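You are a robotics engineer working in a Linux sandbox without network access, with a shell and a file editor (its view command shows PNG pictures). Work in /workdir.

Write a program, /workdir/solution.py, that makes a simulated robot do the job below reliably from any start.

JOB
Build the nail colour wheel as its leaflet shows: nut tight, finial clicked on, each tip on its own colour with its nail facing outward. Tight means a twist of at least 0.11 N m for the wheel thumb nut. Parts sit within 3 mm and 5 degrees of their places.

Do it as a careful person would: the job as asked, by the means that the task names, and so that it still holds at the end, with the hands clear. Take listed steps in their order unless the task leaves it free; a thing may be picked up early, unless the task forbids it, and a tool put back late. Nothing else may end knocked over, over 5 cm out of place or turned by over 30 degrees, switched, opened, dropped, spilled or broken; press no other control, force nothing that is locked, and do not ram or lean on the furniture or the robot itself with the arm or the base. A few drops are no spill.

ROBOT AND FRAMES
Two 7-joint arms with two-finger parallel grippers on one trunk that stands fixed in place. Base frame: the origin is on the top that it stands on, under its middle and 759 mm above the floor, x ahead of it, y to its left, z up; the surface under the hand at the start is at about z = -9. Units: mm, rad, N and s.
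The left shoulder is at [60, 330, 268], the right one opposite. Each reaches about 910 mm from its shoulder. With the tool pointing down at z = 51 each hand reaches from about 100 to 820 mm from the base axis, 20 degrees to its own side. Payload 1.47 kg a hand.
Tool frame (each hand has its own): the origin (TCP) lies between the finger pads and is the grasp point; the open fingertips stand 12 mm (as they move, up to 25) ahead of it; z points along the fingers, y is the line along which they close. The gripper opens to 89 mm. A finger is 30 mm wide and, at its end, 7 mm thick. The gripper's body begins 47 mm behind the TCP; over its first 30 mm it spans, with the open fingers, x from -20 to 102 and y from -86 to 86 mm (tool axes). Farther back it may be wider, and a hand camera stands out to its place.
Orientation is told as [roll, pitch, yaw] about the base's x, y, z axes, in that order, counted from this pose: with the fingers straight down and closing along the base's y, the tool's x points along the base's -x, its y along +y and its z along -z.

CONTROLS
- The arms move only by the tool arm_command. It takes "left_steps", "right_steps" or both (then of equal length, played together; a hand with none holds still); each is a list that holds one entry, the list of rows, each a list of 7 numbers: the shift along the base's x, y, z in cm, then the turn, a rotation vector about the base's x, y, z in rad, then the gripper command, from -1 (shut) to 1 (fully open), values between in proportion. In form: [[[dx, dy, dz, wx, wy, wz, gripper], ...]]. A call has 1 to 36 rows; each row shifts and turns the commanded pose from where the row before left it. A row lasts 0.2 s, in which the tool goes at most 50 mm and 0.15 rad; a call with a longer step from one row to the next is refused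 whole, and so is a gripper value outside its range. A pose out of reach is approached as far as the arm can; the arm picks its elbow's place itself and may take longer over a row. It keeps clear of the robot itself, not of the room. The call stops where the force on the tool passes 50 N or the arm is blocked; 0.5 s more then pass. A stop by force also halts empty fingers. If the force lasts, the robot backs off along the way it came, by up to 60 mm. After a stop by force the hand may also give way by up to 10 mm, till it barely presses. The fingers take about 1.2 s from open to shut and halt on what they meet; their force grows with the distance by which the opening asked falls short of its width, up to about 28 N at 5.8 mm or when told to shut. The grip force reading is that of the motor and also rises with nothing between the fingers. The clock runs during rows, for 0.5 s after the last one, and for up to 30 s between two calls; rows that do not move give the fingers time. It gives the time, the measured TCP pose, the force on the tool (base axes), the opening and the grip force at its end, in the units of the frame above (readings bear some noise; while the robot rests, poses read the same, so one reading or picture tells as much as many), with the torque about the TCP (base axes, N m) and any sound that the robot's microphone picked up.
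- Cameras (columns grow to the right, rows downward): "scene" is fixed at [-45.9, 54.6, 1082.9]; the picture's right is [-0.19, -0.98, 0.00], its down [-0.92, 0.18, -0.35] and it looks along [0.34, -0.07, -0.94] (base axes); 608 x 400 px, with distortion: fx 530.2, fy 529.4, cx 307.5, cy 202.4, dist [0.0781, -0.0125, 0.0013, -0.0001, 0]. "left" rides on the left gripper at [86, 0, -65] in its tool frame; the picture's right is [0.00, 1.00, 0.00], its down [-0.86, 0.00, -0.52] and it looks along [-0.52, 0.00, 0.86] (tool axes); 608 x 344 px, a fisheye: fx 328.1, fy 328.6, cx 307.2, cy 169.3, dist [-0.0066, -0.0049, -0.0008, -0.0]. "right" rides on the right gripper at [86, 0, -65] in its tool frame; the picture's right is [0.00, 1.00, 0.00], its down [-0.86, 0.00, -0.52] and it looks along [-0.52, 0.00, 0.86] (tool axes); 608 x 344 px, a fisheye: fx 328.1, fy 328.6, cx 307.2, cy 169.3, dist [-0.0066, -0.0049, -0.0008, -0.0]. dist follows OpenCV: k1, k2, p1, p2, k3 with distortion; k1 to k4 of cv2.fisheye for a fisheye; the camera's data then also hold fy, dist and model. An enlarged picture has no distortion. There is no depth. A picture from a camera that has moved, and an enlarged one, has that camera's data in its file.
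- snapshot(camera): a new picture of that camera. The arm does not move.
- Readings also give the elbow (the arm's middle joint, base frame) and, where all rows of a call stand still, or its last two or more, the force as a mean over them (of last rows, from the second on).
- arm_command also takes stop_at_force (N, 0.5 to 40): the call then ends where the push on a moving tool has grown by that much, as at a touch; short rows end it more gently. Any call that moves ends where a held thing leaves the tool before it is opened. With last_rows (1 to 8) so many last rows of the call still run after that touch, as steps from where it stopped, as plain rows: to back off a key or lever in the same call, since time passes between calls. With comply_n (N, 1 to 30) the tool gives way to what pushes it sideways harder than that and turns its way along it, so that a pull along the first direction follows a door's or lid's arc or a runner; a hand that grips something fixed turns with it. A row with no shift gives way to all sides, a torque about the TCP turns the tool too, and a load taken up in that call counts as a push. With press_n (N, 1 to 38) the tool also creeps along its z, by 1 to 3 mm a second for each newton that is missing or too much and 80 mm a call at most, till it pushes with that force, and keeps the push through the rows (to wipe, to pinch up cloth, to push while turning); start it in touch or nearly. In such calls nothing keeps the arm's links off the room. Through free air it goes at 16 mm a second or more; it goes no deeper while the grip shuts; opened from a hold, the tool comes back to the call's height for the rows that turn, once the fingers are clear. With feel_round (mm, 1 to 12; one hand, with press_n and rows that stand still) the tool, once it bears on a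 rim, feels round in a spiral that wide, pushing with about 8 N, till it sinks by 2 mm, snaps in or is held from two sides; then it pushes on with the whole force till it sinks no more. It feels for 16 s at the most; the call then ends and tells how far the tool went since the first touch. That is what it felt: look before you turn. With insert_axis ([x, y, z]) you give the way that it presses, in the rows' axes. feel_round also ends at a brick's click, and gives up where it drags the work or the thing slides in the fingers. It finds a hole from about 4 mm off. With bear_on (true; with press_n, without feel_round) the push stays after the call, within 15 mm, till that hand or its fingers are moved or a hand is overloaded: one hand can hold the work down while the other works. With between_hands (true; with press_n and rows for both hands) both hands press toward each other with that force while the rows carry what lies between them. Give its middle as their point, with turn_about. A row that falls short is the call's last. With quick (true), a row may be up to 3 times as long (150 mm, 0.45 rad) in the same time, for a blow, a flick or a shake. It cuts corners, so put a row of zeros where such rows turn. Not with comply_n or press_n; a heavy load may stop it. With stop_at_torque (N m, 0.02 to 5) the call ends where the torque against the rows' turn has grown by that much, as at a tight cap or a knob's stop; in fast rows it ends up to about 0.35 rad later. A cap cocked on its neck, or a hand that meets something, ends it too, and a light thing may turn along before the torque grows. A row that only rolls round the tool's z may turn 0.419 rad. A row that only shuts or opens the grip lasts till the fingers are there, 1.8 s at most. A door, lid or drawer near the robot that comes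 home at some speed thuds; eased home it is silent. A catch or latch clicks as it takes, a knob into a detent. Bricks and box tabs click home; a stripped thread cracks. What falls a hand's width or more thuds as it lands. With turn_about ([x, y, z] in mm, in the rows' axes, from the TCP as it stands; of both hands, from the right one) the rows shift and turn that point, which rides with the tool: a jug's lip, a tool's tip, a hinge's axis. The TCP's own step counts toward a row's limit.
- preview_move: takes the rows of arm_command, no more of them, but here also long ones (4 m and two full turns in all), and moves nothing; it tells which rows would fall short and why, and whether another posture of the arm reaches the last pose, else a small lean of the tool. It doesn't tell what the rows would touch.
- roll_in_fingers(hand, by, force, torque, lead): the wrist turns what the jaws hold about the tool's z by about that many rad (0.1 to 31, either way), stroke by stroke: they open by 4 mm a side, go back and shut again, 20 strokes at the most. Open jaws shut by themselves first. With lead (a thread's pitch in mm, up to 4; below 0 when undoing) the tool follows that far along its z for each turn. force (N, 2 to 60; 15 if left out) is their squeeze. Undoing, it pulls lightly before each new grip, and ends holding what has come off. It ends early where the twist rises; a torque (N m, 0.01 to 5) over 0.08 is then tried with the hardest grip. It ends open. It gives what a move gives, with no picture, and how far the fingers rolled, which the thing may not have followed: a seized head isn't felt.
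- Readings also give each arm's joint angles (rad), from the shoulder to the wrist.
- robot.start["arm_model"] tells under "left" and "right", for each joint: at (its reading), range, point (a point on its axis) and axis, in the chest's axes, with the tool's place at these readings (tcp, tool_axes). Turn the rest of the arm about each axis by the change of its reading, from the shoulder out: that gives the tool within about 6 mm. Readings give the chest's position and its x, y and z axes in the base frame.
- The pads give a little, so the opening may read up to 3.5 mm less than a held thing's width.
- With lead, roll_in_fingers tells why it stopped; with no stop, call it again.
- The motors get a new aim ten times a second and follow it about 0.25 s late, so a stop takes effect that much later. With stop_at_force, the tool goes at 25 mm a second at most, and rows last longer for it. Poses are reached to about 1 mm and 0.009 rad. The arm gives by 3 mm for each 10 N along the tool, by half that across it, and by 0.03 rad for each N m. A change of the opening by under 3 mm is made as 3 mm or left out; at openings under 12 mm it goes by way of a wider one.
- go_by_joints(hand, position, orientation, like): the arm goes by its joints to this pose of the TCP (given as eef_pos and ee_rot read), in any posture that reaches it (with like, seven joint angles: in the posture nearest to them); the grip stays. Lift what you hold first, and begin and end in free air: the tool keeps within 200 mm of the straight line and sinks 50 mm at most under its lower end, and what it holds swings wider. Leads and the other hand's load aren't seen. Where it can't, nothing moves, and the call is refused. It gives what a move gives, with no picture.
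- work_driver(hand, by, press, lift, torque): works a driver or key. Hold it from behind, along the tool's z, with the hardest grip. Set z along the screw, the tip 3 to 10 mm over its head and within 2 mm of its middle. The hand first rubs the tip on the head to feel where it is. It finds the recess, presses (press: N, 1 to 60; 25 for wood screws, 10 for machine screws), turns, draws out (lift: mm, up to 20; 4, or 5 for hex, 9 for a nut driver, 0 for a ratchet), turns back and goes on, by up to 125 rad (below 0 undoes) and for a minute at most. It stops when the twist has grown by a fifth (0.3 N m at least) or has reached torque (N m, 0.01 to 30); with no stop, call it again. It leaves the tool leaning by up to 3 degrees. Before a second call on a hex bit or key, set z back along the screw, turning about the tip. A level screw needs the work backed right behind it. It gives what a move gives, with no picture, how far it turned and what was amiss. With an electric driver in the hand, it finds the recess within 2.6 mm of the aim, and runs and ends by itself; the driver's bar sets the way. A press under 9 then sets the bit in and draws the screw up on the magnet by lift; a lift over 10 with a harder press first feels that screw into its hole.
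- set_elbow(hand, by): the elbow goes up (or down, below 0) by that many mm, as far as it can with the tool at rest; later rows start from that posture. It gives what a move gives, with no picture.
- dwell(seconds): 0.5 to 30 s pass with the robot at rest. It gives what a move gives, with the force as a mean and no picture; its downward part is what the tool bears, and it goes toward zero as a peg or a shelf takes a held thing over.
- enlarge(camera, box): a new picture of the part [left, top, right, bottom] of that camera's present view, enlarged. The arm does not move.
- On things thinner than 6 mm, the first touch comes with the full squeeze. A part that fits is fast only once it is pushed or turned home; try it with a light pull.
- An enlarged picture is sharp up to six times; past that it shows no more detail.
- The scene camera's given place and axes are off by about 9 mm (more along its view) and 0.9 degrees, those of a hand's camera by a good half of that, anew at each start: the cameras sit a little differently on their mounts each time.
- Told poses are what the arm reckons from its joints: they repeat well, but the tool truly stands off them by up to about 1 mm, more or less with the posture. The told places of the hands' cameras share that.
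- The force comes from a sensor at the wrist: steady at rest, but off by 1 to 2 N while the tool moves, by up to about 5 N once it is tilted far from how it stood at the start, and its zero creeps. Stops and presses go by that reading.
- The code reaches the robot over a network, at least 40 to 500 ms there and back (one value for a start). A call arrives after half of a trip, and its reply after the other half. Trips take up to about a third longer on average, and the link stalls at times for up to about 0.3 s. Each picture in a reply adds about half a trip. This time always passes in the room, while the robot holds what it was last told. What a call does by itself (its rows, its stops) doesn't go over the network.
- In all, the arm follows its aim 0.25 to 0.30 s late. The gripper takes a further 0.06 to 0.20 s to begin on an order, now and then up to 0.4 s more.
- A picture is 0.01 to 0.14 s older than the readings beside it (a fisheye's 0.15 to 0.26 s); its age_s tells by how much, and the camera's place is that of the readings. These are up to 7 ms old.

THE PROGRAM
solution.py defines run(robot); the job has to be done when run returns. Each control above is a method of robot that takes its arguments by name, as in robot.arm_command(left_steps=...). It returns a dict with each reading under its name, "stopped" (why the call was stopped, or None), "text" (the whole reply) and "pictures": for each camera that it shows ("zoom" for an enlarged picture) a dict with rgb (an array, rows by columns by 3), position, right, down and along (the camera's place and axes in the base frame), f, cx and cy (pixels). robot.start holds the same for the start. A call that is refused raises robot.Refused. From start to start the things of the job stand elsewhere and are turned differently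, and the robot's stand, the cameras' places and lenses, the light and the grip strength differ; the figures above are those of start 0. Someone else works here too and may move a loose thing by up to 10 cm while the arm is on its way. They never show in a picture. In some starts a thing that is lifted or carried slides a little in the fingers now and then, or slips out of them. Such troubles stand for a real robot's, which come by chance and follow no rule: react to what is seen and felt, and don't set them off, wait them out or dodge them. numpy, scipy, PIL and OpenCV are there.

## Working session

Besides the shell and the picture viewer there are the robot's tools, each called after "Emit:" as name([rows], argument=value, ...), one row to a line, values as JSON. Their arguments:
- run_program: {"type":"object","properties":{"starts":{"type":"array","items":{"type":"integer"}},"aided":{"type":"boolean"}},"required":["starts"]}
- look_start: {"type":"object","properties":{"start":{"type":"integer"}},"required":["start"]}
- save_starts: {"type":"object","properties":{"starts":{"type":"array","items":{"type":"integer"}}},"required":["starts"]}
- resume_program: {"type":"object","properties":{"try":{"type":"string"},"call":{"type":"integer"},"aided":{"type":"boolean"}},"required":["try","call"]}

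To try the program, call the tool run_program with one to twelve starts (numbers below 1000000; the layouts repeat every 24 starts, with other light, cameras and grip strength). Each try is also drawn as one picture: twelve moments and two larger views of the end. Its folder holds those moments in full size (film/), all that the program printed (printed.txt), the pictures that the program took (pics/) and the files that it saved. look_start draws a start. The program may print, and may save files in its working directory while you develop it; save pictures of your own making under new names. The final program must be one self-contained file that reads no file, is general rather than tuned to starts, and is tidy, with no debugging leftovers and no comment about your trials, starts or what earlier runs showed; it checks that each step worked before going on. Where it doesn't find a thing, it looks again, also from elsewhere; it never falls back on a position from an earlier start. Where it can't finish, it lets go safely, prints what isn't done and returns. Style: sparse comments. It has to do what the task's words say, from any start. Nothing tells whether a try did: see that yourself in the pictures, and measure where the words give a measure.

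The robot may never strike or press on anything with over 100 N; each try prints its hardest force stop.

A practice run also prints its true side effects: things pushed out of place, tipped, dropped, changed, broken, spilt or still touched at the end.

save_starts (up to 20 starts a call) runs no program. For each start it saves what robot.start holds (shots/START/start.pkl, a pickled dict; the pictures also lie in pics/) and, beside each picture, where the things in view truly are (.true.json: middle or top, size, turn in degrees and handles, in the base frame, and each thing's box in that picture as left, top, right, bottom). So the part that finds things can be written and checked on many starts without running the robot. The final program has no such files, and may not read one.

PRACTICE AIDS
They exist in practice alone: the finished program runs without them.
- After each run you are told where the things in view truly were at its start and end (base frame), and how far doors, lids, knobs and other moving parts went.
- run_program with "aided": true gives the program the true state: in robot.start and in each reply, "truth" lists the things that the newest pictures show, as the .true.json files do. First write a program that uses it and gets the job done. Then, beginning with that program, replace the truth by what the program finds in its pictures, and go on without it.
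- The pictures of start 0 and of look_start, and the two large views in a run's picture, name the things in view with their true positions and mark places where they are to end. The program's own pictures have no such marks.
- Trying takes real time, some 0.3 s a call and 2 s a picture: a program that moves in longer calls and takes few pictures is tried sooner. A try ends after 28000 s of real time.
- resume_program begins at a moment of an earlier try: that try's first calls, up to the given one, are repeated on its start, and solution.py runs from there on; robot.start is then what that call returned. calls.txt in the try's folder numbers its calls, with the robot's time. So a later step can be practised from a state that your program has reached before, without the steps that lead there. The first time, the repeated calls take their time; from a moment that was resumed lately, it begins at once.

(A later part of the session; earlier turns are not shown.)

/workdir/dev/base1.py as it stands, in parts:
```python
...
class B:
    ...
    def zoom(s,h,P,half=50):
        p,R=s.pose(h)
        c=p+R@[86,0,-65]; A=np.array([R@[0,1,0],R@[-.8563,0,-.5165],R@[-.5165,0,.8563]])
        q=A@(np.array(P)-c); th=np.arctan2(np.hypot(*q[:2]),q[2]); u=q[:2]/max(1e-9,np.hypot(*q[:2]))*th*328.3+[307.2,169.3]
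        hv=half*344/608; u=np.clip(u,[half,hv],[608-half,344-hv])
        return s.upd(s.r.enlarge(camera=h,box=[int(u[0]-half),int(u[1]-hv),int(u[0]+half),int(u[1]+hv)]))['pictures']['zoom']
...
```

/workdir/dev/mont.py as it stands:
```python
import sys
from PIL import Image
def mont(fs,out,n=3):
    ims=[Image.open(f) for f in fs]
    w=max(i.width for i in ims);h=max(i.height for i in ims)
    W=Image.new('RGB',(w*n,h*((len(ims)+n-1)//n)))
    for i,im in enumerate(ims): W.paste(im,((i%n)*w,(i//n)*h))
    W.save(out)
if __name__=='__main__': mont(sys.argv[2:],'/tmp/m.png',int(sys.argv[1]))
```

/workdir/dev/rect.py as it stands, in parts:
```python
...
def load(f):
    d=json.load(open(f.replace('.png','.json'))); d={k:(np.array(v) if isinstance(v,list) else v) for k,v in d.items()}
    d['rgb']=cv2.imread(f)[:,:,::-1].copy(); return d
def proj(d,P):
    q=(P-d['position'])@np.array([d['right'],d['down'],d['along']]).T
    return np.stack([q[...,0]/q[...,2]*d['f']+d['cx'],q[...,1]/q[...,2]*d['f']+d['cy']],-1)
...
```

```bash
cd /workdir; python3 dev/mont.py 5 runs/005_start9/pics/*zoom.png; python3 -c "
from PIL import Image
i=Image.open('/tmp/m.png');print(i.size);i.resize((i.width*2//3,i.height*2//3),Image.LANCZOS).save('/tmp/m.png')"; ls runs/005_start9/pics/*zoom.png | wc -l; cat runs/005_start9/pics/006_zoom.json; python3 -c "
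import json
t=json.load(open('runs/015_start24/truth.json'))
for x in t[0]: print(x)
" | cut -c1-260
```

```text
(3040, 1824)
15
{"position": [368.2, 335.0, 273.1], "right": [0.9644, 0.2642, -0.0017], "down": [0.2568, -0.9361, 0.2405], "along": [0.0619, -0.2324, -0.9706], "f": 780.8, "cx": 307.1, "cy": 304.7, "age_s": 0.23}{'name': 'wheel foot', 'centre': [414.0, -269.0, 51.0], 'size': [120.0, 120.0, 94.0], 'yaw': -52.0, 'tilt': 0, 'foot_top_z': [4.0, 98.0]}
{'name': 'wheel collar', 'centre': [302.0, -351.0, 7.0], 'size': [24.0, 23.0, 30.0], 'yaw': -37.0, 'tilt': 90, 'foot_top_z': [-9.0, 24.0]}
{'name': 'shade wheel', 'centre': [191.0, -100.0, 15.0], 'size': [160.0, 160.0, 22.0], 'yaw': 133.0, 'tilt': 0, 'foot_top_z': [4.0, 26.0]}
{'name': 'shade tip', 'centre': [722.0, -409.0, 29.0], 'size': [18.0, 18.0, 50.0], 'yaw': 3.0, 'tilt': 0, 'foot_top_z': [4.0, 53.0]}
{'name': 'shade tip', 'centre': [736.0, -595.0, 21.0], 'size': [18.0, 18.0, 50.0], 'yaw': 41.0, 'tilt': 0, 'foot_top_z': [-4.0, 45.0]}
{'name': 'shade tip', 'centre': [386.0, -440.0, 5.0], 'size': [18.0, 18.0, 50.0], 'yaw': -44.0, 'tilt': 92, 'foot_top_z': [-9.0, 18.0]}
{'name': 'shade tip', 'centre': [697.0, -444.0, 29.0], 'size': [18.0, 18.0, 50.0], 'yaw': 93.0, 'tilt': 0, 'foot_top_z': [4.0, 53.0]}
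{'name': 'shade tip', 'centre': [625.0, -453.0, 29.0], 'size': [18.0, 18.0, 50.0], 'yaw': 79.0, 'tilt': 0, 'foot_top_z': [4.0, 53.0]}
{'name': 'shade tip', 'centre': [798.0, -386.0, 5.0], 'size': [18.0, 18.0, 50.0], 'yaw': 149.0, 'tilt': 91, 'foot_top_z': [-6.0, 16.0]}
{'name': 'shade tip', 'centre': [503.0, -608.0, 21.0], 'size': [18.0, 18.0, 50.0], 'yaw': -33.0, 'tilt': 0, 'foot_top_z': [-4.0, 45.0]}
{'name': 'shade tip', 'centre': [728.0, -474.0, 29.0], 'size': [18.0, 18.0, 50.0], 'yaw': -40.0, 'tilt': 0, 'foot_top_z': [4.0, 53.0]}
{'name': 'shade tip', 'centre': [560.0, -576.0, 21.0], 'size': [18.0, 18.0, 50.0], 'yaw': 153.0, 'tilt': 0, 'foot_top_z': [-4.0, 45.0]}
{'name': 'shade tip', 'centre': [481.0, -406.0, 29.0], 'size': [18.0, 18.0, 50.0], 'yaw': 133.0, 'tilt': 0, 'foot_top_z': [4.0, 53.0]}
{'name': 'wheel thumb nut', 'centre': [271.0, -205.0, 11.0], 'size': [26.0, 25.0, 15.0], 'yaw': -79.0, 'tilt': 0, 'foot_top_z': [4.0, 19.0]}
{'name': 'wheel finial', 'centre': [331.0, -128.0, 16.0], 'size': [26.0, 26.0, 32.0], 'yaw': 148.0, 'tilt': 79, 'foot_top_z': [0.0, 32.0]}
{'name': 'colour wheel leaflet', 'centre': [546.0, -73.0, 129.0], 'size': [420.0, 193.0, 265.0], 'yaw': -42.0, 'tilt': 0, 'foot_top_z': [-4.0, 261.0]}
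```

View /tmp/m.png

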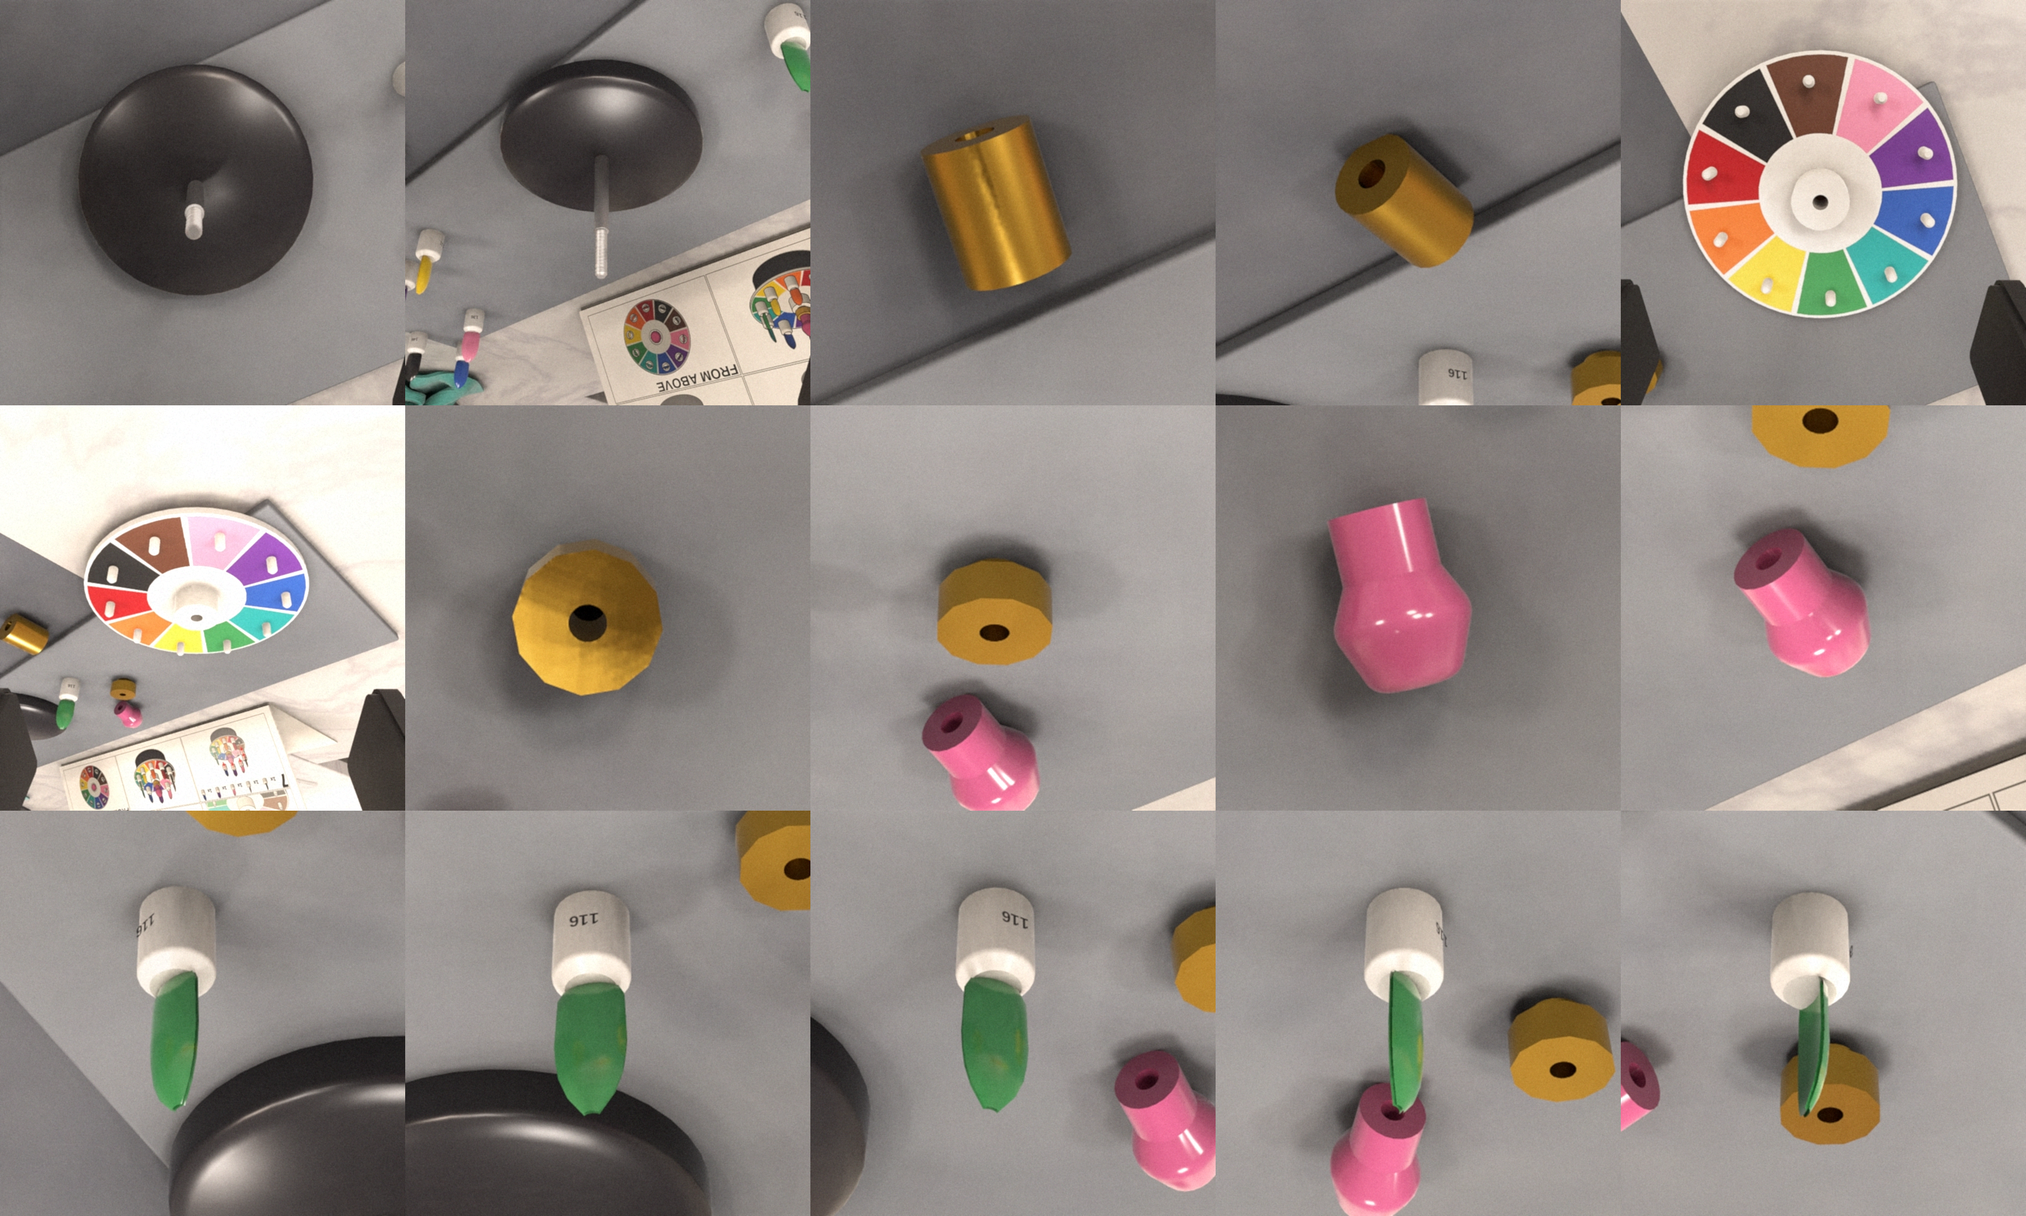

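View /workdir/start0/pics/000_scene.png

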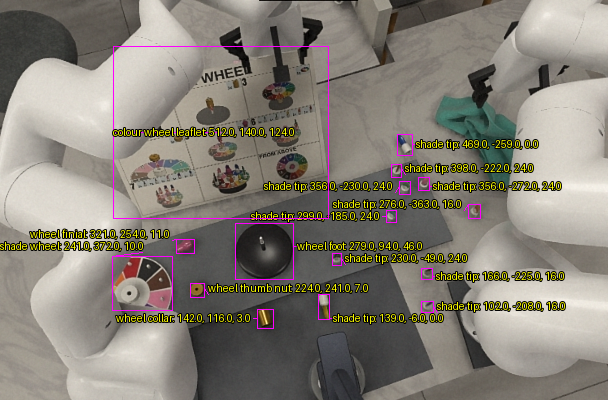

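```bash
cd /workdir; python3 dev/mont.py 7 runs/016_start41/pics/*zoom.png; python3 -c "
from PIL import Image
i=Image.open('/tmp/m.png');print(i.size);i.resize((i.width*45//100,i.height*45//100),Image.LANCZOS).save('/tmp/m.png')"; cat dev/lay.py; cat solution.py | tail -20
```

```text
(4256, 2432)
import json,pickle,numpy as np,cv2
def things(s):
    T={}
    for c in('scene','left','right'):
        for t in json.load(open(f'/workdir/shots/{s}/pics/000_{c}.true.json'))['things']:
            T[(t['name'],tuple(t['centre']))]=t
    return list(T.values())
if __name__=='__main__':
  for g in range(2):
    W=np.full((3*520,4*480,3),255,np.uint8)
    for i in range(12):
        s=g*12+i
        d=pickle.load(open(f'shots/{s}/start.pkl','rb'))
        im=np.full((520,480,3),245,np.uint8)
        k=0.29
        P=lambda x,y:(int(240-y*k),int(400-x*k))
        for sh in(330,-330):
            cv2.circle(im,P(60,sh),int(63*k),(0,0,0),1); cv2.circle(im,P(60,sh),int(700*k),(200,200,200),1)
        cv2.circle(im,P(0,0),3,(0,0,0),-1)
        T=things(s);n=0;ly=0;txt=''
        for t in [t for t in T if 'wheel' in t['name'] or 'shade' in t['name']]:
            c=t['centre'];nm=t['name']
            col={'wheel foot':(0,0,0),'wheel collar':(0,160,200),'shade wheel':(255,0,0),'shade tip':(0,150,0),'wheel thumb nut':(0,100,255),'wheel finial':(255,0,255)}.get(nm,(100,100,100))
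            if 'leaflet' in nm:
                a=np.radians(t['yaw']);R=np.array([[np.cos(a),-np.sin(a)],[np.sin(a),np.cos(a)]])
                pts=[P(*(R@np.array([u*210,v*96])+c[:2])) for u,v in((1,1),(1,-1),(-1,-1),(-1,1))]
                cv2.polylines(im,[np.array(pts)],True,col,1);txt+=f" leaf z{t['foot_top_z']}"
            else:
                if nm=='shade tip':
                    n+=1
                    if t.get('tilt',0)>20: ly+=1;col=(0,0,255)
                else: txt+=f" {nm.split()[-1]}{[int(v) for v in c]}t{t.get('tilt')}"
                cv2.circle(im,P(*c[:2]),max(2,int(t['size'][0]/2*k)),col,-1)
        for h in('left','right'): cv2.drawMarker(im,P(*d[h+'_eef_pos'][:2]),(0,0,0),0,8)
        cv2.putText(im,str(s),(10,30),0,1,(0,0,0),2)
        cv2.rectangle(im,(0,0),(479,519),(0,0,0),1)
        W[(i//4)*520:(i//4+1)*520,(i%4)*480:(i%4+1)*480]=im
        print(s,n,ly,txt)
        print('    ',d['left_eef_pos'],d['left_ee_rot'],d['right_eef_pos'],d['right_ee_rot'],d['pictures']['scene']['position'],d['pictures']['scene']['f'],d['pictures']['left']['f'],d['pictures']['left']['model'],d['arm_model']['left']['point'][0])
    cv2.imwrite(f'/tmp/l{g}.png',W)
        n=int(max(np.linalg.norm([d[0]*max(c[1],s.c[1]),d[1],d[2]])/46,np.hypot(d[0]+d[3],d[4])/.14))+1
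        P=[s.pose(s.c+d*i/n) for i in range(n+1)]
        rows=[[*map(float,(b[0]-a[0])/10),*map(float,Rot.from_matrix(b[1]@a[1].T).as_rotvec()),s.g] for a,b in zip(P,P[1:])]+[[0,0,0,0,0,0,s.g]]*2
        for i in range(0,len(rows),36): s.last=s.r.arm_command(**{s.h+'_steps':[rows[i:i+36]]})
        s.c=c; e=np.linalg.norm(P[-1][0]-s.last[s.h+'_eef_pos'])
        if e>3 or s.last['stopped']: print('SHORT',s.h,np.round(c,2),round(e),s.last['stopped'],s.last[s.h+'_joint angles'])
        return e<3
def sweep(robot):
    arms=[A(robot,'left'),A(robot,'right')]
    for a in arms: c=a.c.copy();c[2]=370;a.go(c)
    for a in sorted(arms,key=lambda a:-a.side*a.c[0]): a.go([a.side*1.4,430,370,-a.side*np.pi/2,0.54])
    for a in arms:
        for az in np.radians([80,55,30,5,-20,-45,-70]):
            a.go([a.side*az,430,360,-a.side*np.pi/2,0.54])
            for box in([45,0,320,275],[292,0,567,275]): robot.enlarge(camera=a.h,box=box)
        a.go([a.side*1.4,430,370,-a.side*np.pi/2,0.54])
    return arms
def run(robot):
    arms=sweep(robot)
    r=robot.snapshot(camera='scene'); json.dump([robot.start['truth'],r['truth']],open('truth.json','w'))
```

View /tmp/m.png

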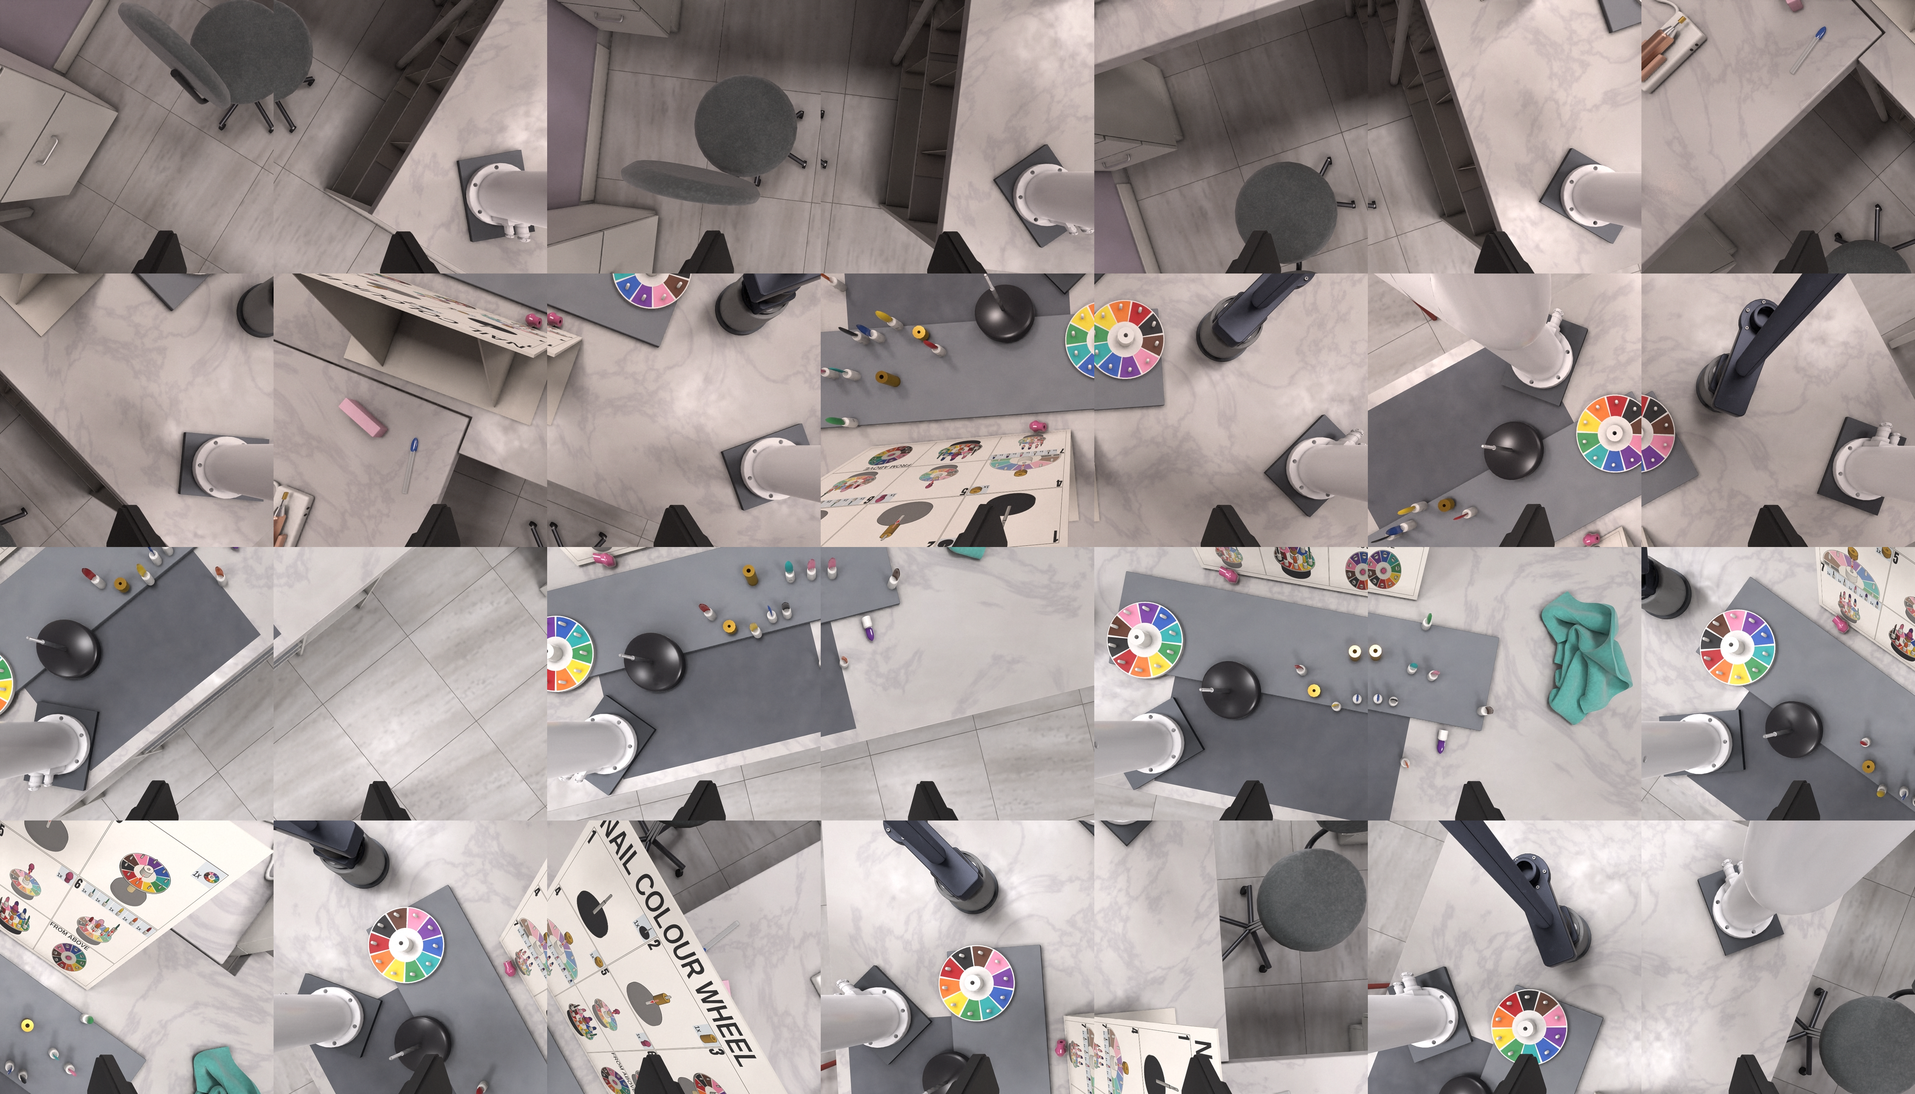

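```bash
cd /workdir; cat > dev/ortho.py <<'E'
import sys,glob,json,numpy as np,cv2
sys.path.insert(0,'/workdir/dev')
from rect import *
def runs(): return sorted(glob.glob('/workdir/runs/01[56]_start*'))
def truth(r):
    t=json.load(open(r+'/truth.json')); return max(t,key=lambda L:sum('wheel' in x['name'] or 'shade' in x['name'] for x in L))
if __name__=='__main__':
  ims=[]
  for r in runs():
    T=truth(r); P=np.array([t['centre'] for t in T if ('wheel' in t['name'] or 'shade' in t['name']) and 'leaf' not in t['name']])
    c=P.mean(0); u=np.linalg.svd(P[:,:2]-c[:2])[2][0]
    w=[t for t in T if t['name']=='shade wheel'][0]['centre']
    if u@(w-c)[:2]>0:u=-u
    U=np.array([*u,0]);V=np.array([-u[1],u[0],0]); k=2.4
    a=np.arange(-680,520,k);b=np.arange(380,-330,-k)
    G=np.array([c[0],c[1],0])+a[None,:,None]*U+b[:,None,None]*V
    best=np.full(G.shape[:2],1e9);out=np.zeros(G.shape,np.uint8)
    for f in sorted(glob.glob(r+'/pics/*zoom.png')):
        d=load(f);m=proj(d,G).astype(np.float32);dep=(G-d['position'])@d['along']
        ok=(dep>0)&(m[...,0]>0)&(m[...,0]<607)&(m[...,1]>0)&(m[...,1]<500)
        dist=np.where(ok,np.linalg.norm(G-d['position'],axis=2),1e9)
        im=cv2.remap(cv2.GaussianBlur(d['rgb'],(0,0),1)[:,:,::-1],m[...,0],m[...,1],1);s=dist<best;out[s]=im[s];best[s]=dist[s]
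    cv2.putText(out,r[-2:],(5,25),0,.8,(0,0,255),2);ims.append(out)
    SH=np.array([[60,330],[60,-330]])
    ds=lambda t:np.linalg.norm(SH-t['centre'][:2],axis=1).round().astype(int)
    print(r[-2:],'foot',ds(T[0]),'wheel',ds({'centre':w}),'far',[(t['name'][-3:],int(ds(t).min()),t['tilt']) for t in T if ds(t).min()>660 and 'leaf' not in t['name']],'near',[(t['name'][-3:],*map(int,sorted(ds(t))),t['tilt']) for t in T if ds(t).min()<200 and 'leaf' not in t['name']])
  cv2.imwrite('/tmp/m.png',np.vstack([np.hstack(ims[i:i+4]) for i in range(0,24,4)]))
E
python3 dev/ortho.py; ls runs/016_start41 runs/016_start41/film
```

```text
24 foot [696 359] wheel [450 265] far [('tip', 667, 0), ('tip', 726, 0), ('tip', 740, 91), ('tip', 683, 0)] near []
25 foot [454 812] wheel [328 449] far [('tip', 716, 0), ('tip', 697, 0), ('tip', 717, 0), ('tip', 704, 90)] near []
26 foot [721 280] wheel [446 240] far [('tip', 700, 0), ('tip', 678, 0)] near []
27 foot [280 709] wheel [370 965] far [] near [('tip', 196, 540, 0), ('nut', 173, 677, 0)]
28 foot [623 360] wheel [433 265] far [('tip', 668, 90)] near []
29 foot [230 752] wheel [ 424 1064] far [] near [('tip', 123, 654, 0), ('tip', 188, 553, 0), ('tip', 156, 781, 0)]
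30 foot [534 837] wheel [ 728 1092] far [('eel', 728, 0), ('ial', 687, 79)] near [('tip', 176, 645, 90), ('tip', 127, 651, 0)]
31 foot [743 275] wheel [443 237] far [('tip', 670, 0)] near []
32 foot [678 349] wheel [482 211] far [('tip', 711, 0)] near [('tip', 186, 699, 91)]
33 foot [326 691] wheel [574 998] far [] near [('tip', 163, 516, 90), ('tip', 182, 640, 90), ('tip', 179, 481, 0)]
34 foot [248 733] wheel [ 549 1023] far [] near [('tip', 117, 543, 0), ('tip', 174, 641, 0), ('tip', 195, 490, 0), ('tip', 159, 579, 0)]
35 foot [194 748] wheel [ 415 1035] far [] near [('oot', 194, 748, 0), ('tip', 193, 577, 0)]
36 foot [405 705] wheel [609 989] far [] near [('tip', 122, 586, 0), ('tip', 163, 545, 0)]
37 foot [681 237] wheel [451 230] far [('tip', 667, 0)] near []
38 foot [679 400] wheel [427 265] far [('tip', 704, 0), ('tip', 687, 0)] near []
39 foot [661 303] wheel [469 225] far [('tip', 744, 0), ('tip', 708, 0)] near []
40 foot [698 312] wheel [438 240] far [] near [('tip', 182, 600, 0), ('tip', 177, 649, 0)]
41 foot [680 196] wheel [474 216] far [] near [('oot', 196, 680, 7)]
42 foot [278 747] wheel [ 424 1019] far [] near [('tip', 183, 612, 0), ('tip', 199, 571, 0), ('tip', 189, 475, 0)]
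43 foot [306 728] wheel [393 983] far [] near [('tip', 192, 525, 91), ('tip', 199, 684, 0)]
44 foot [659 377] wheel [457 275] far [('tip', 688, 0)] near []
45 foot [645 342] wheel [460 229] far [('tip', 677, 0)] near []
46 foot [527 315] wheel [263 513] far [] near [('tip', 197, 705, 0)]
47 foot [655 357] wheel [521 194] far [('tip', 725, 0), ('tip', 702, 0), ('tip', 759, 0)] near [('eel', 194, 521, 0)]
runs/016_start41:
calls.txt
film
film.png
pics
printed.txt
solution.py
truth.json

runs/016_start41/film:
00_0s.png
01_9s.png
02_15s.png
03_21s.png
04_26s.png
05_33s.png
06_49s.png
07_54s.png
08_61s.png
09_71s.png
10_71s.png
11_72s.png
```

View /tmp/m.png

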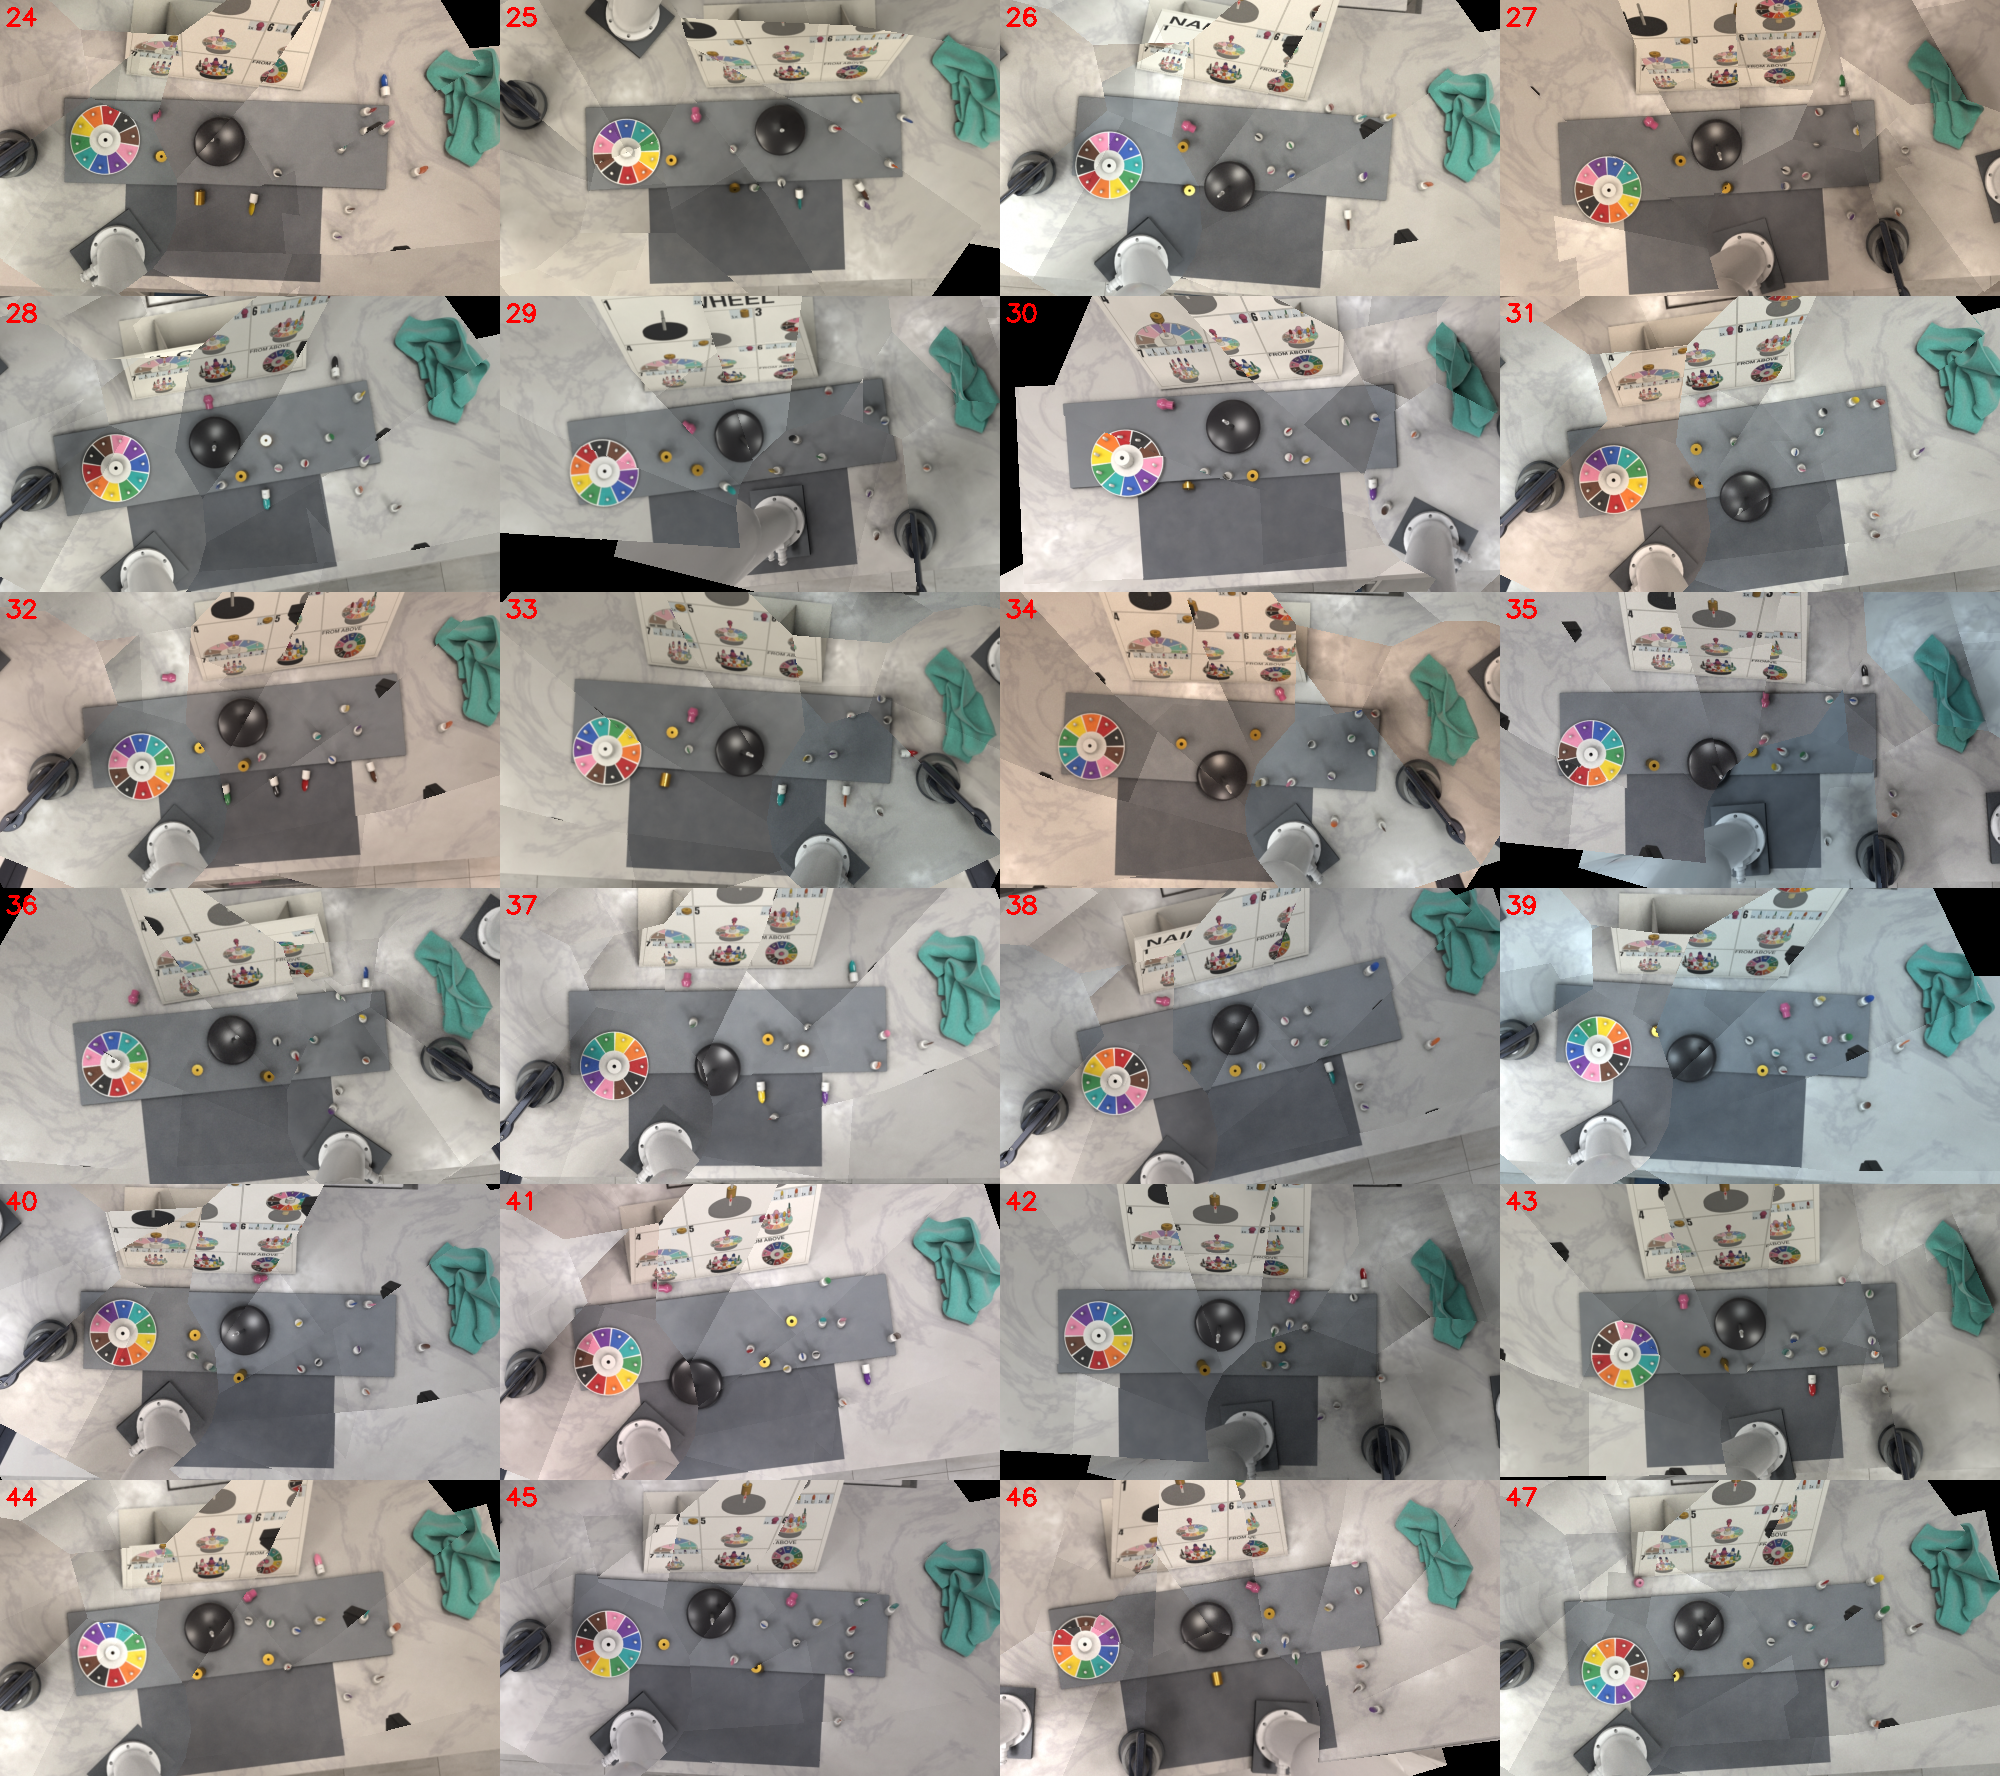

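```bash
cd /workdir; python3 - <<'E'
import glob,json,numpy as np
for r in sorted(glob.glob('runs/01[56]_start*'))[:24:2]:
    d=json.load(open(r+'/pics/000_scene.json')); print(r[-2:],d['position'],d['along'])
E
F=(runs/016_start41/pics/*zoom.png); G=(runs/015_start33/pics/*zoom.png); python3 dev/mont.py 3 ${F[13]} ${F[26]} ${G[13]} ${G[26]} ${G[24]} ${G[11]}
```

```text
24 [411.2, -975.0, 907.4] [0.0523, 0.5589, -0.8276]
26 [578.6, -1009.4, 778.9] [-0.1903, 0.6372, -0.7469]
28 [701.5, -949.0, 635.9] [-0.2726, 0.7239, -0.6337]
30 [757.0, 1094.3, 594.6] [-0.2908, -0.79, -0.5398]
32 [740.4, -920.5, 800.8] [-0.3569, 0.5504, -0.7547]
34 [437.4, 1593.9, 1295.6] [-0.0618, -0.7359, -0.6743]
36 [437.9, 1085.1, 727.6] [-0.0918, -0.7775, -0.6222]
38 [546.7, -1048.8, 811.9] [-0.0852, 0.6945, -0.7145]
40 [369.7, -1327.2, 1492.5] [-0.0149, 0.5784, -0.8156]
42 [-115.6, -312.6, 698.5] [0.3871, 0.6562, -0.6478]
44 [642.6, -1265.3, 1024.7] [-0.1317, 0.706, -0.6958]
46 [-228.9, 321.9, 920.4] [0.3705, -0.5327, -0.7609]
```

View /tmp/m.png

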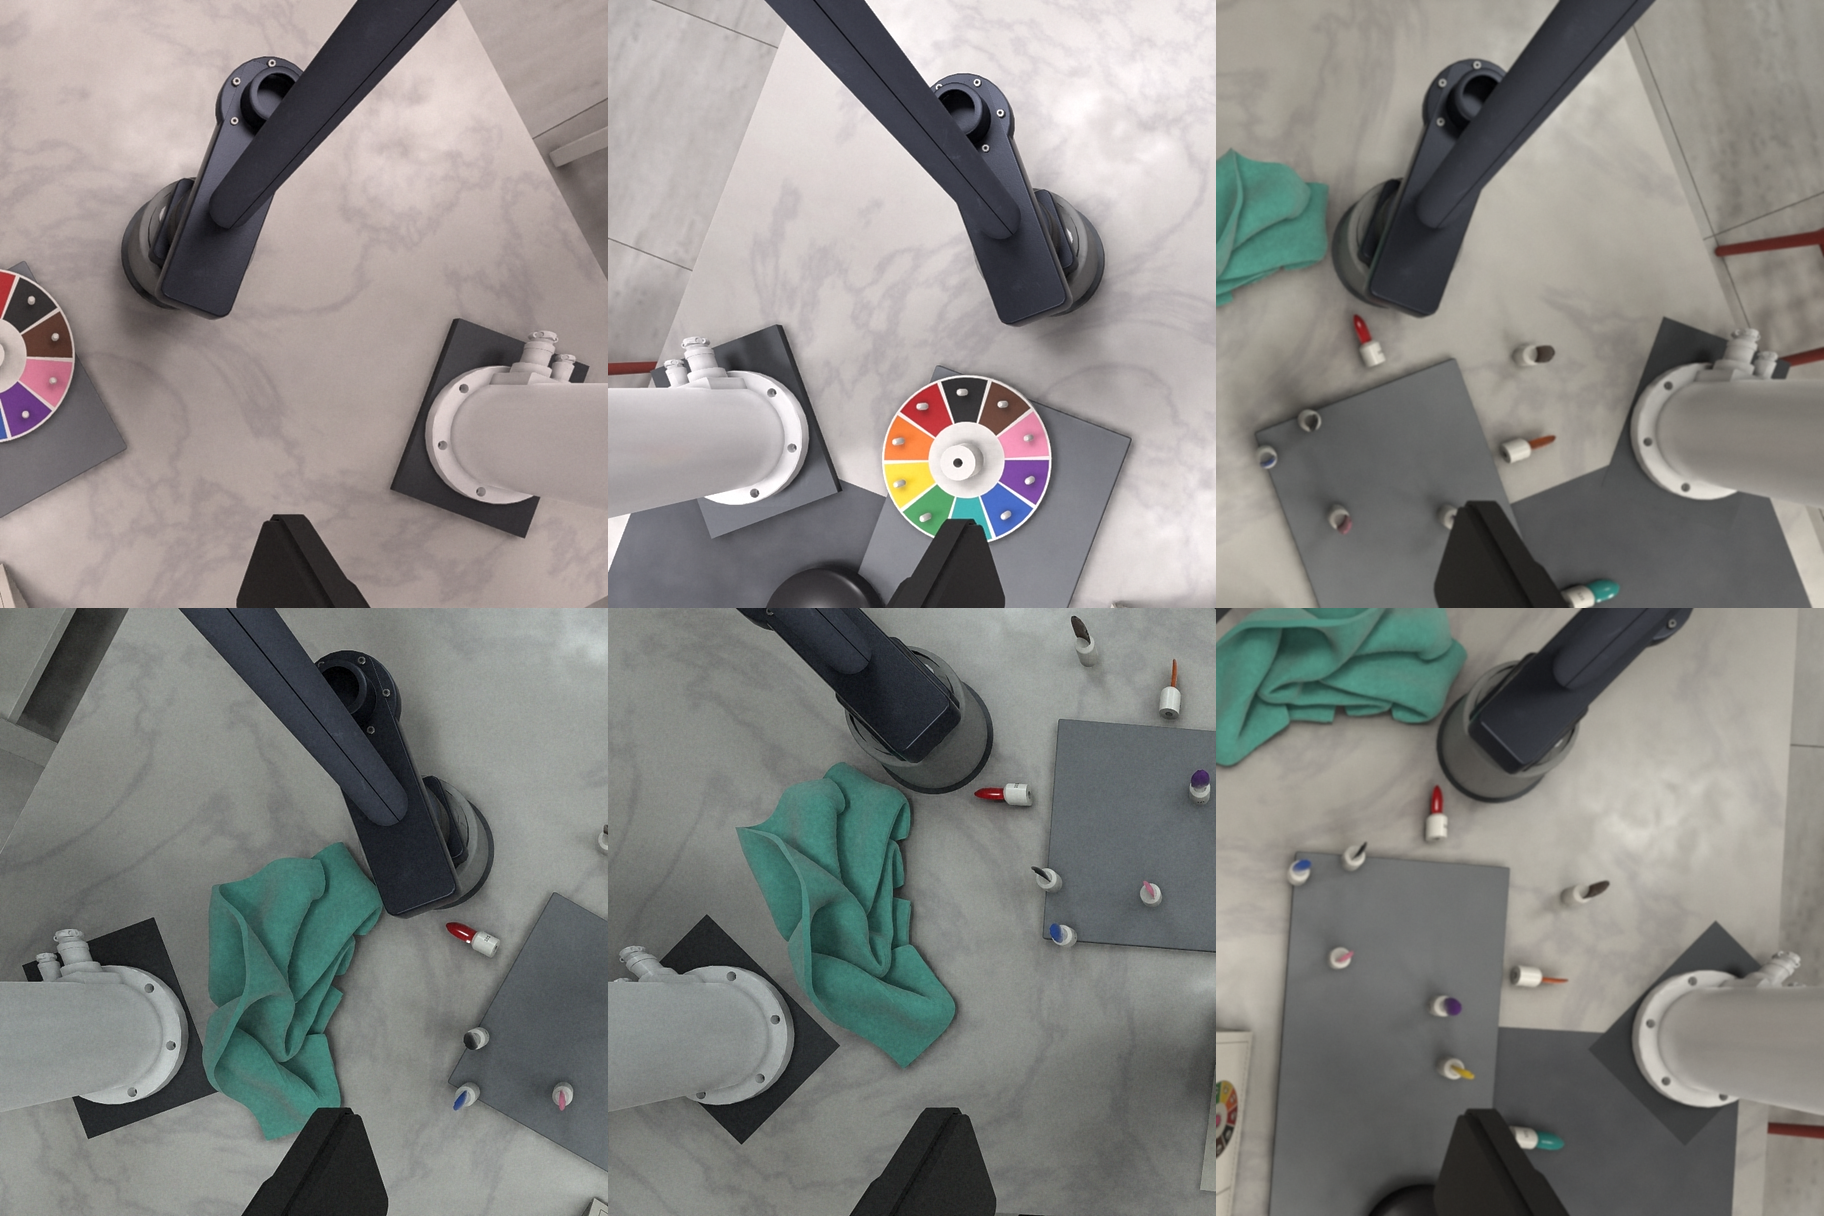

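```bash
cd /workdir; cat > /tmp/t.py <<'E'
import sys,glob,time;sys.path.insert(0,'dev')
from ortho import *
F=sorted(glob.glob('runs/016_start41/pics/*zoom.png'));a,b=load(F[13]),load(F[26])
def ray(d,u): v=d['along']+d['right']*(u[0]-d['cx'])/d['f']+d['down']*(u[1]-d['cy'])/d['f'];return v/np.linalg.norm(v)
def tri(L):
    A=0;B=0
    for d,u in L: r=ray(d,u);M=np.eye(3)-np.outer(r,r);A=A+M;B=B+M@d['position']
    return np.linalg.solve(A,B).round()
for u,v in[((162,302),(399,324)),((225,318),(460,308)),((228,212),(392,222)),((400,10),(215,10)),((268,97),(352,112)),((272,63),(339,78)),((457,318),(457,318))]: print(tri([(a,u),(b,v)]))
G=sorted(glob.glob('runs/015_start33/pics/*zoom.png'));c=load(G[11]);e=load(G[24])
def hit(d,u,z): r=ray(d,u);return (d['position']+r*(z-d['position'][2])/r[2]).round()
print(hit(c,(1495-1216,802-608),-3),hit(c,(1437-1216,745-608),-3),hit(e,(935-608,793-608),-3),hit(e,(993-608,735-608),-3))
print('plate',hit(a,(457,318),0),hit(a,(392,488),0),hit(a,(525,537),0),'flange',hit(a,(426,435),8),'plug',hit(a,(545,332),50))
print(a['position'],b['position'],a['f'])
r='runs/015_start33'
V=[load(f) for f in sorted(glob.glob(r+'/pics/*zoom.png'))]
s=cv2.SIFT_create(1500,contrastThreshold=.008,sigma=2.0)
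t=time.time()
for v in V: v['k'],v['d']=s.detectAndCompute(cv2.cvtColor(v['rgb'],cv2.COLOR_RGB2GRAY),None)
print(time.time()-t,[len(v['k']) for v in V])
E
python3 /tmp/t.py
```

```text
[ 84. -19. 124.]
[ 85.  24. 127.]
[ 15.   1. 127.]
[-23.   1. 264.]
[-68.   1. 123.]
[-100.   -2.  113.]
[112.  48. 285.]
[40. 41. -3.] [ 41. -35.  -3.] [ 26. -38.  -3.] [26. 40. -3.]
plate [-31. 273.   0.] [140. 271.   0.] [140. 405.   0.] flange [ 83. 277.   8.] plug [-24. 307.  50.]
[168.2 -89.2 460. ] [169.2  89.  460.5] 492.2
1.9687864780426025 [846, 797, 1032, 546, 1022, 525, 1294, 655, 1475, 681, 1138, 817, 919, 898, 1414, 1501, 1449, 1172, 1500, 1500, 1500, 1500, 1500, 1408, 1500, 1127, 1440, 998]
```

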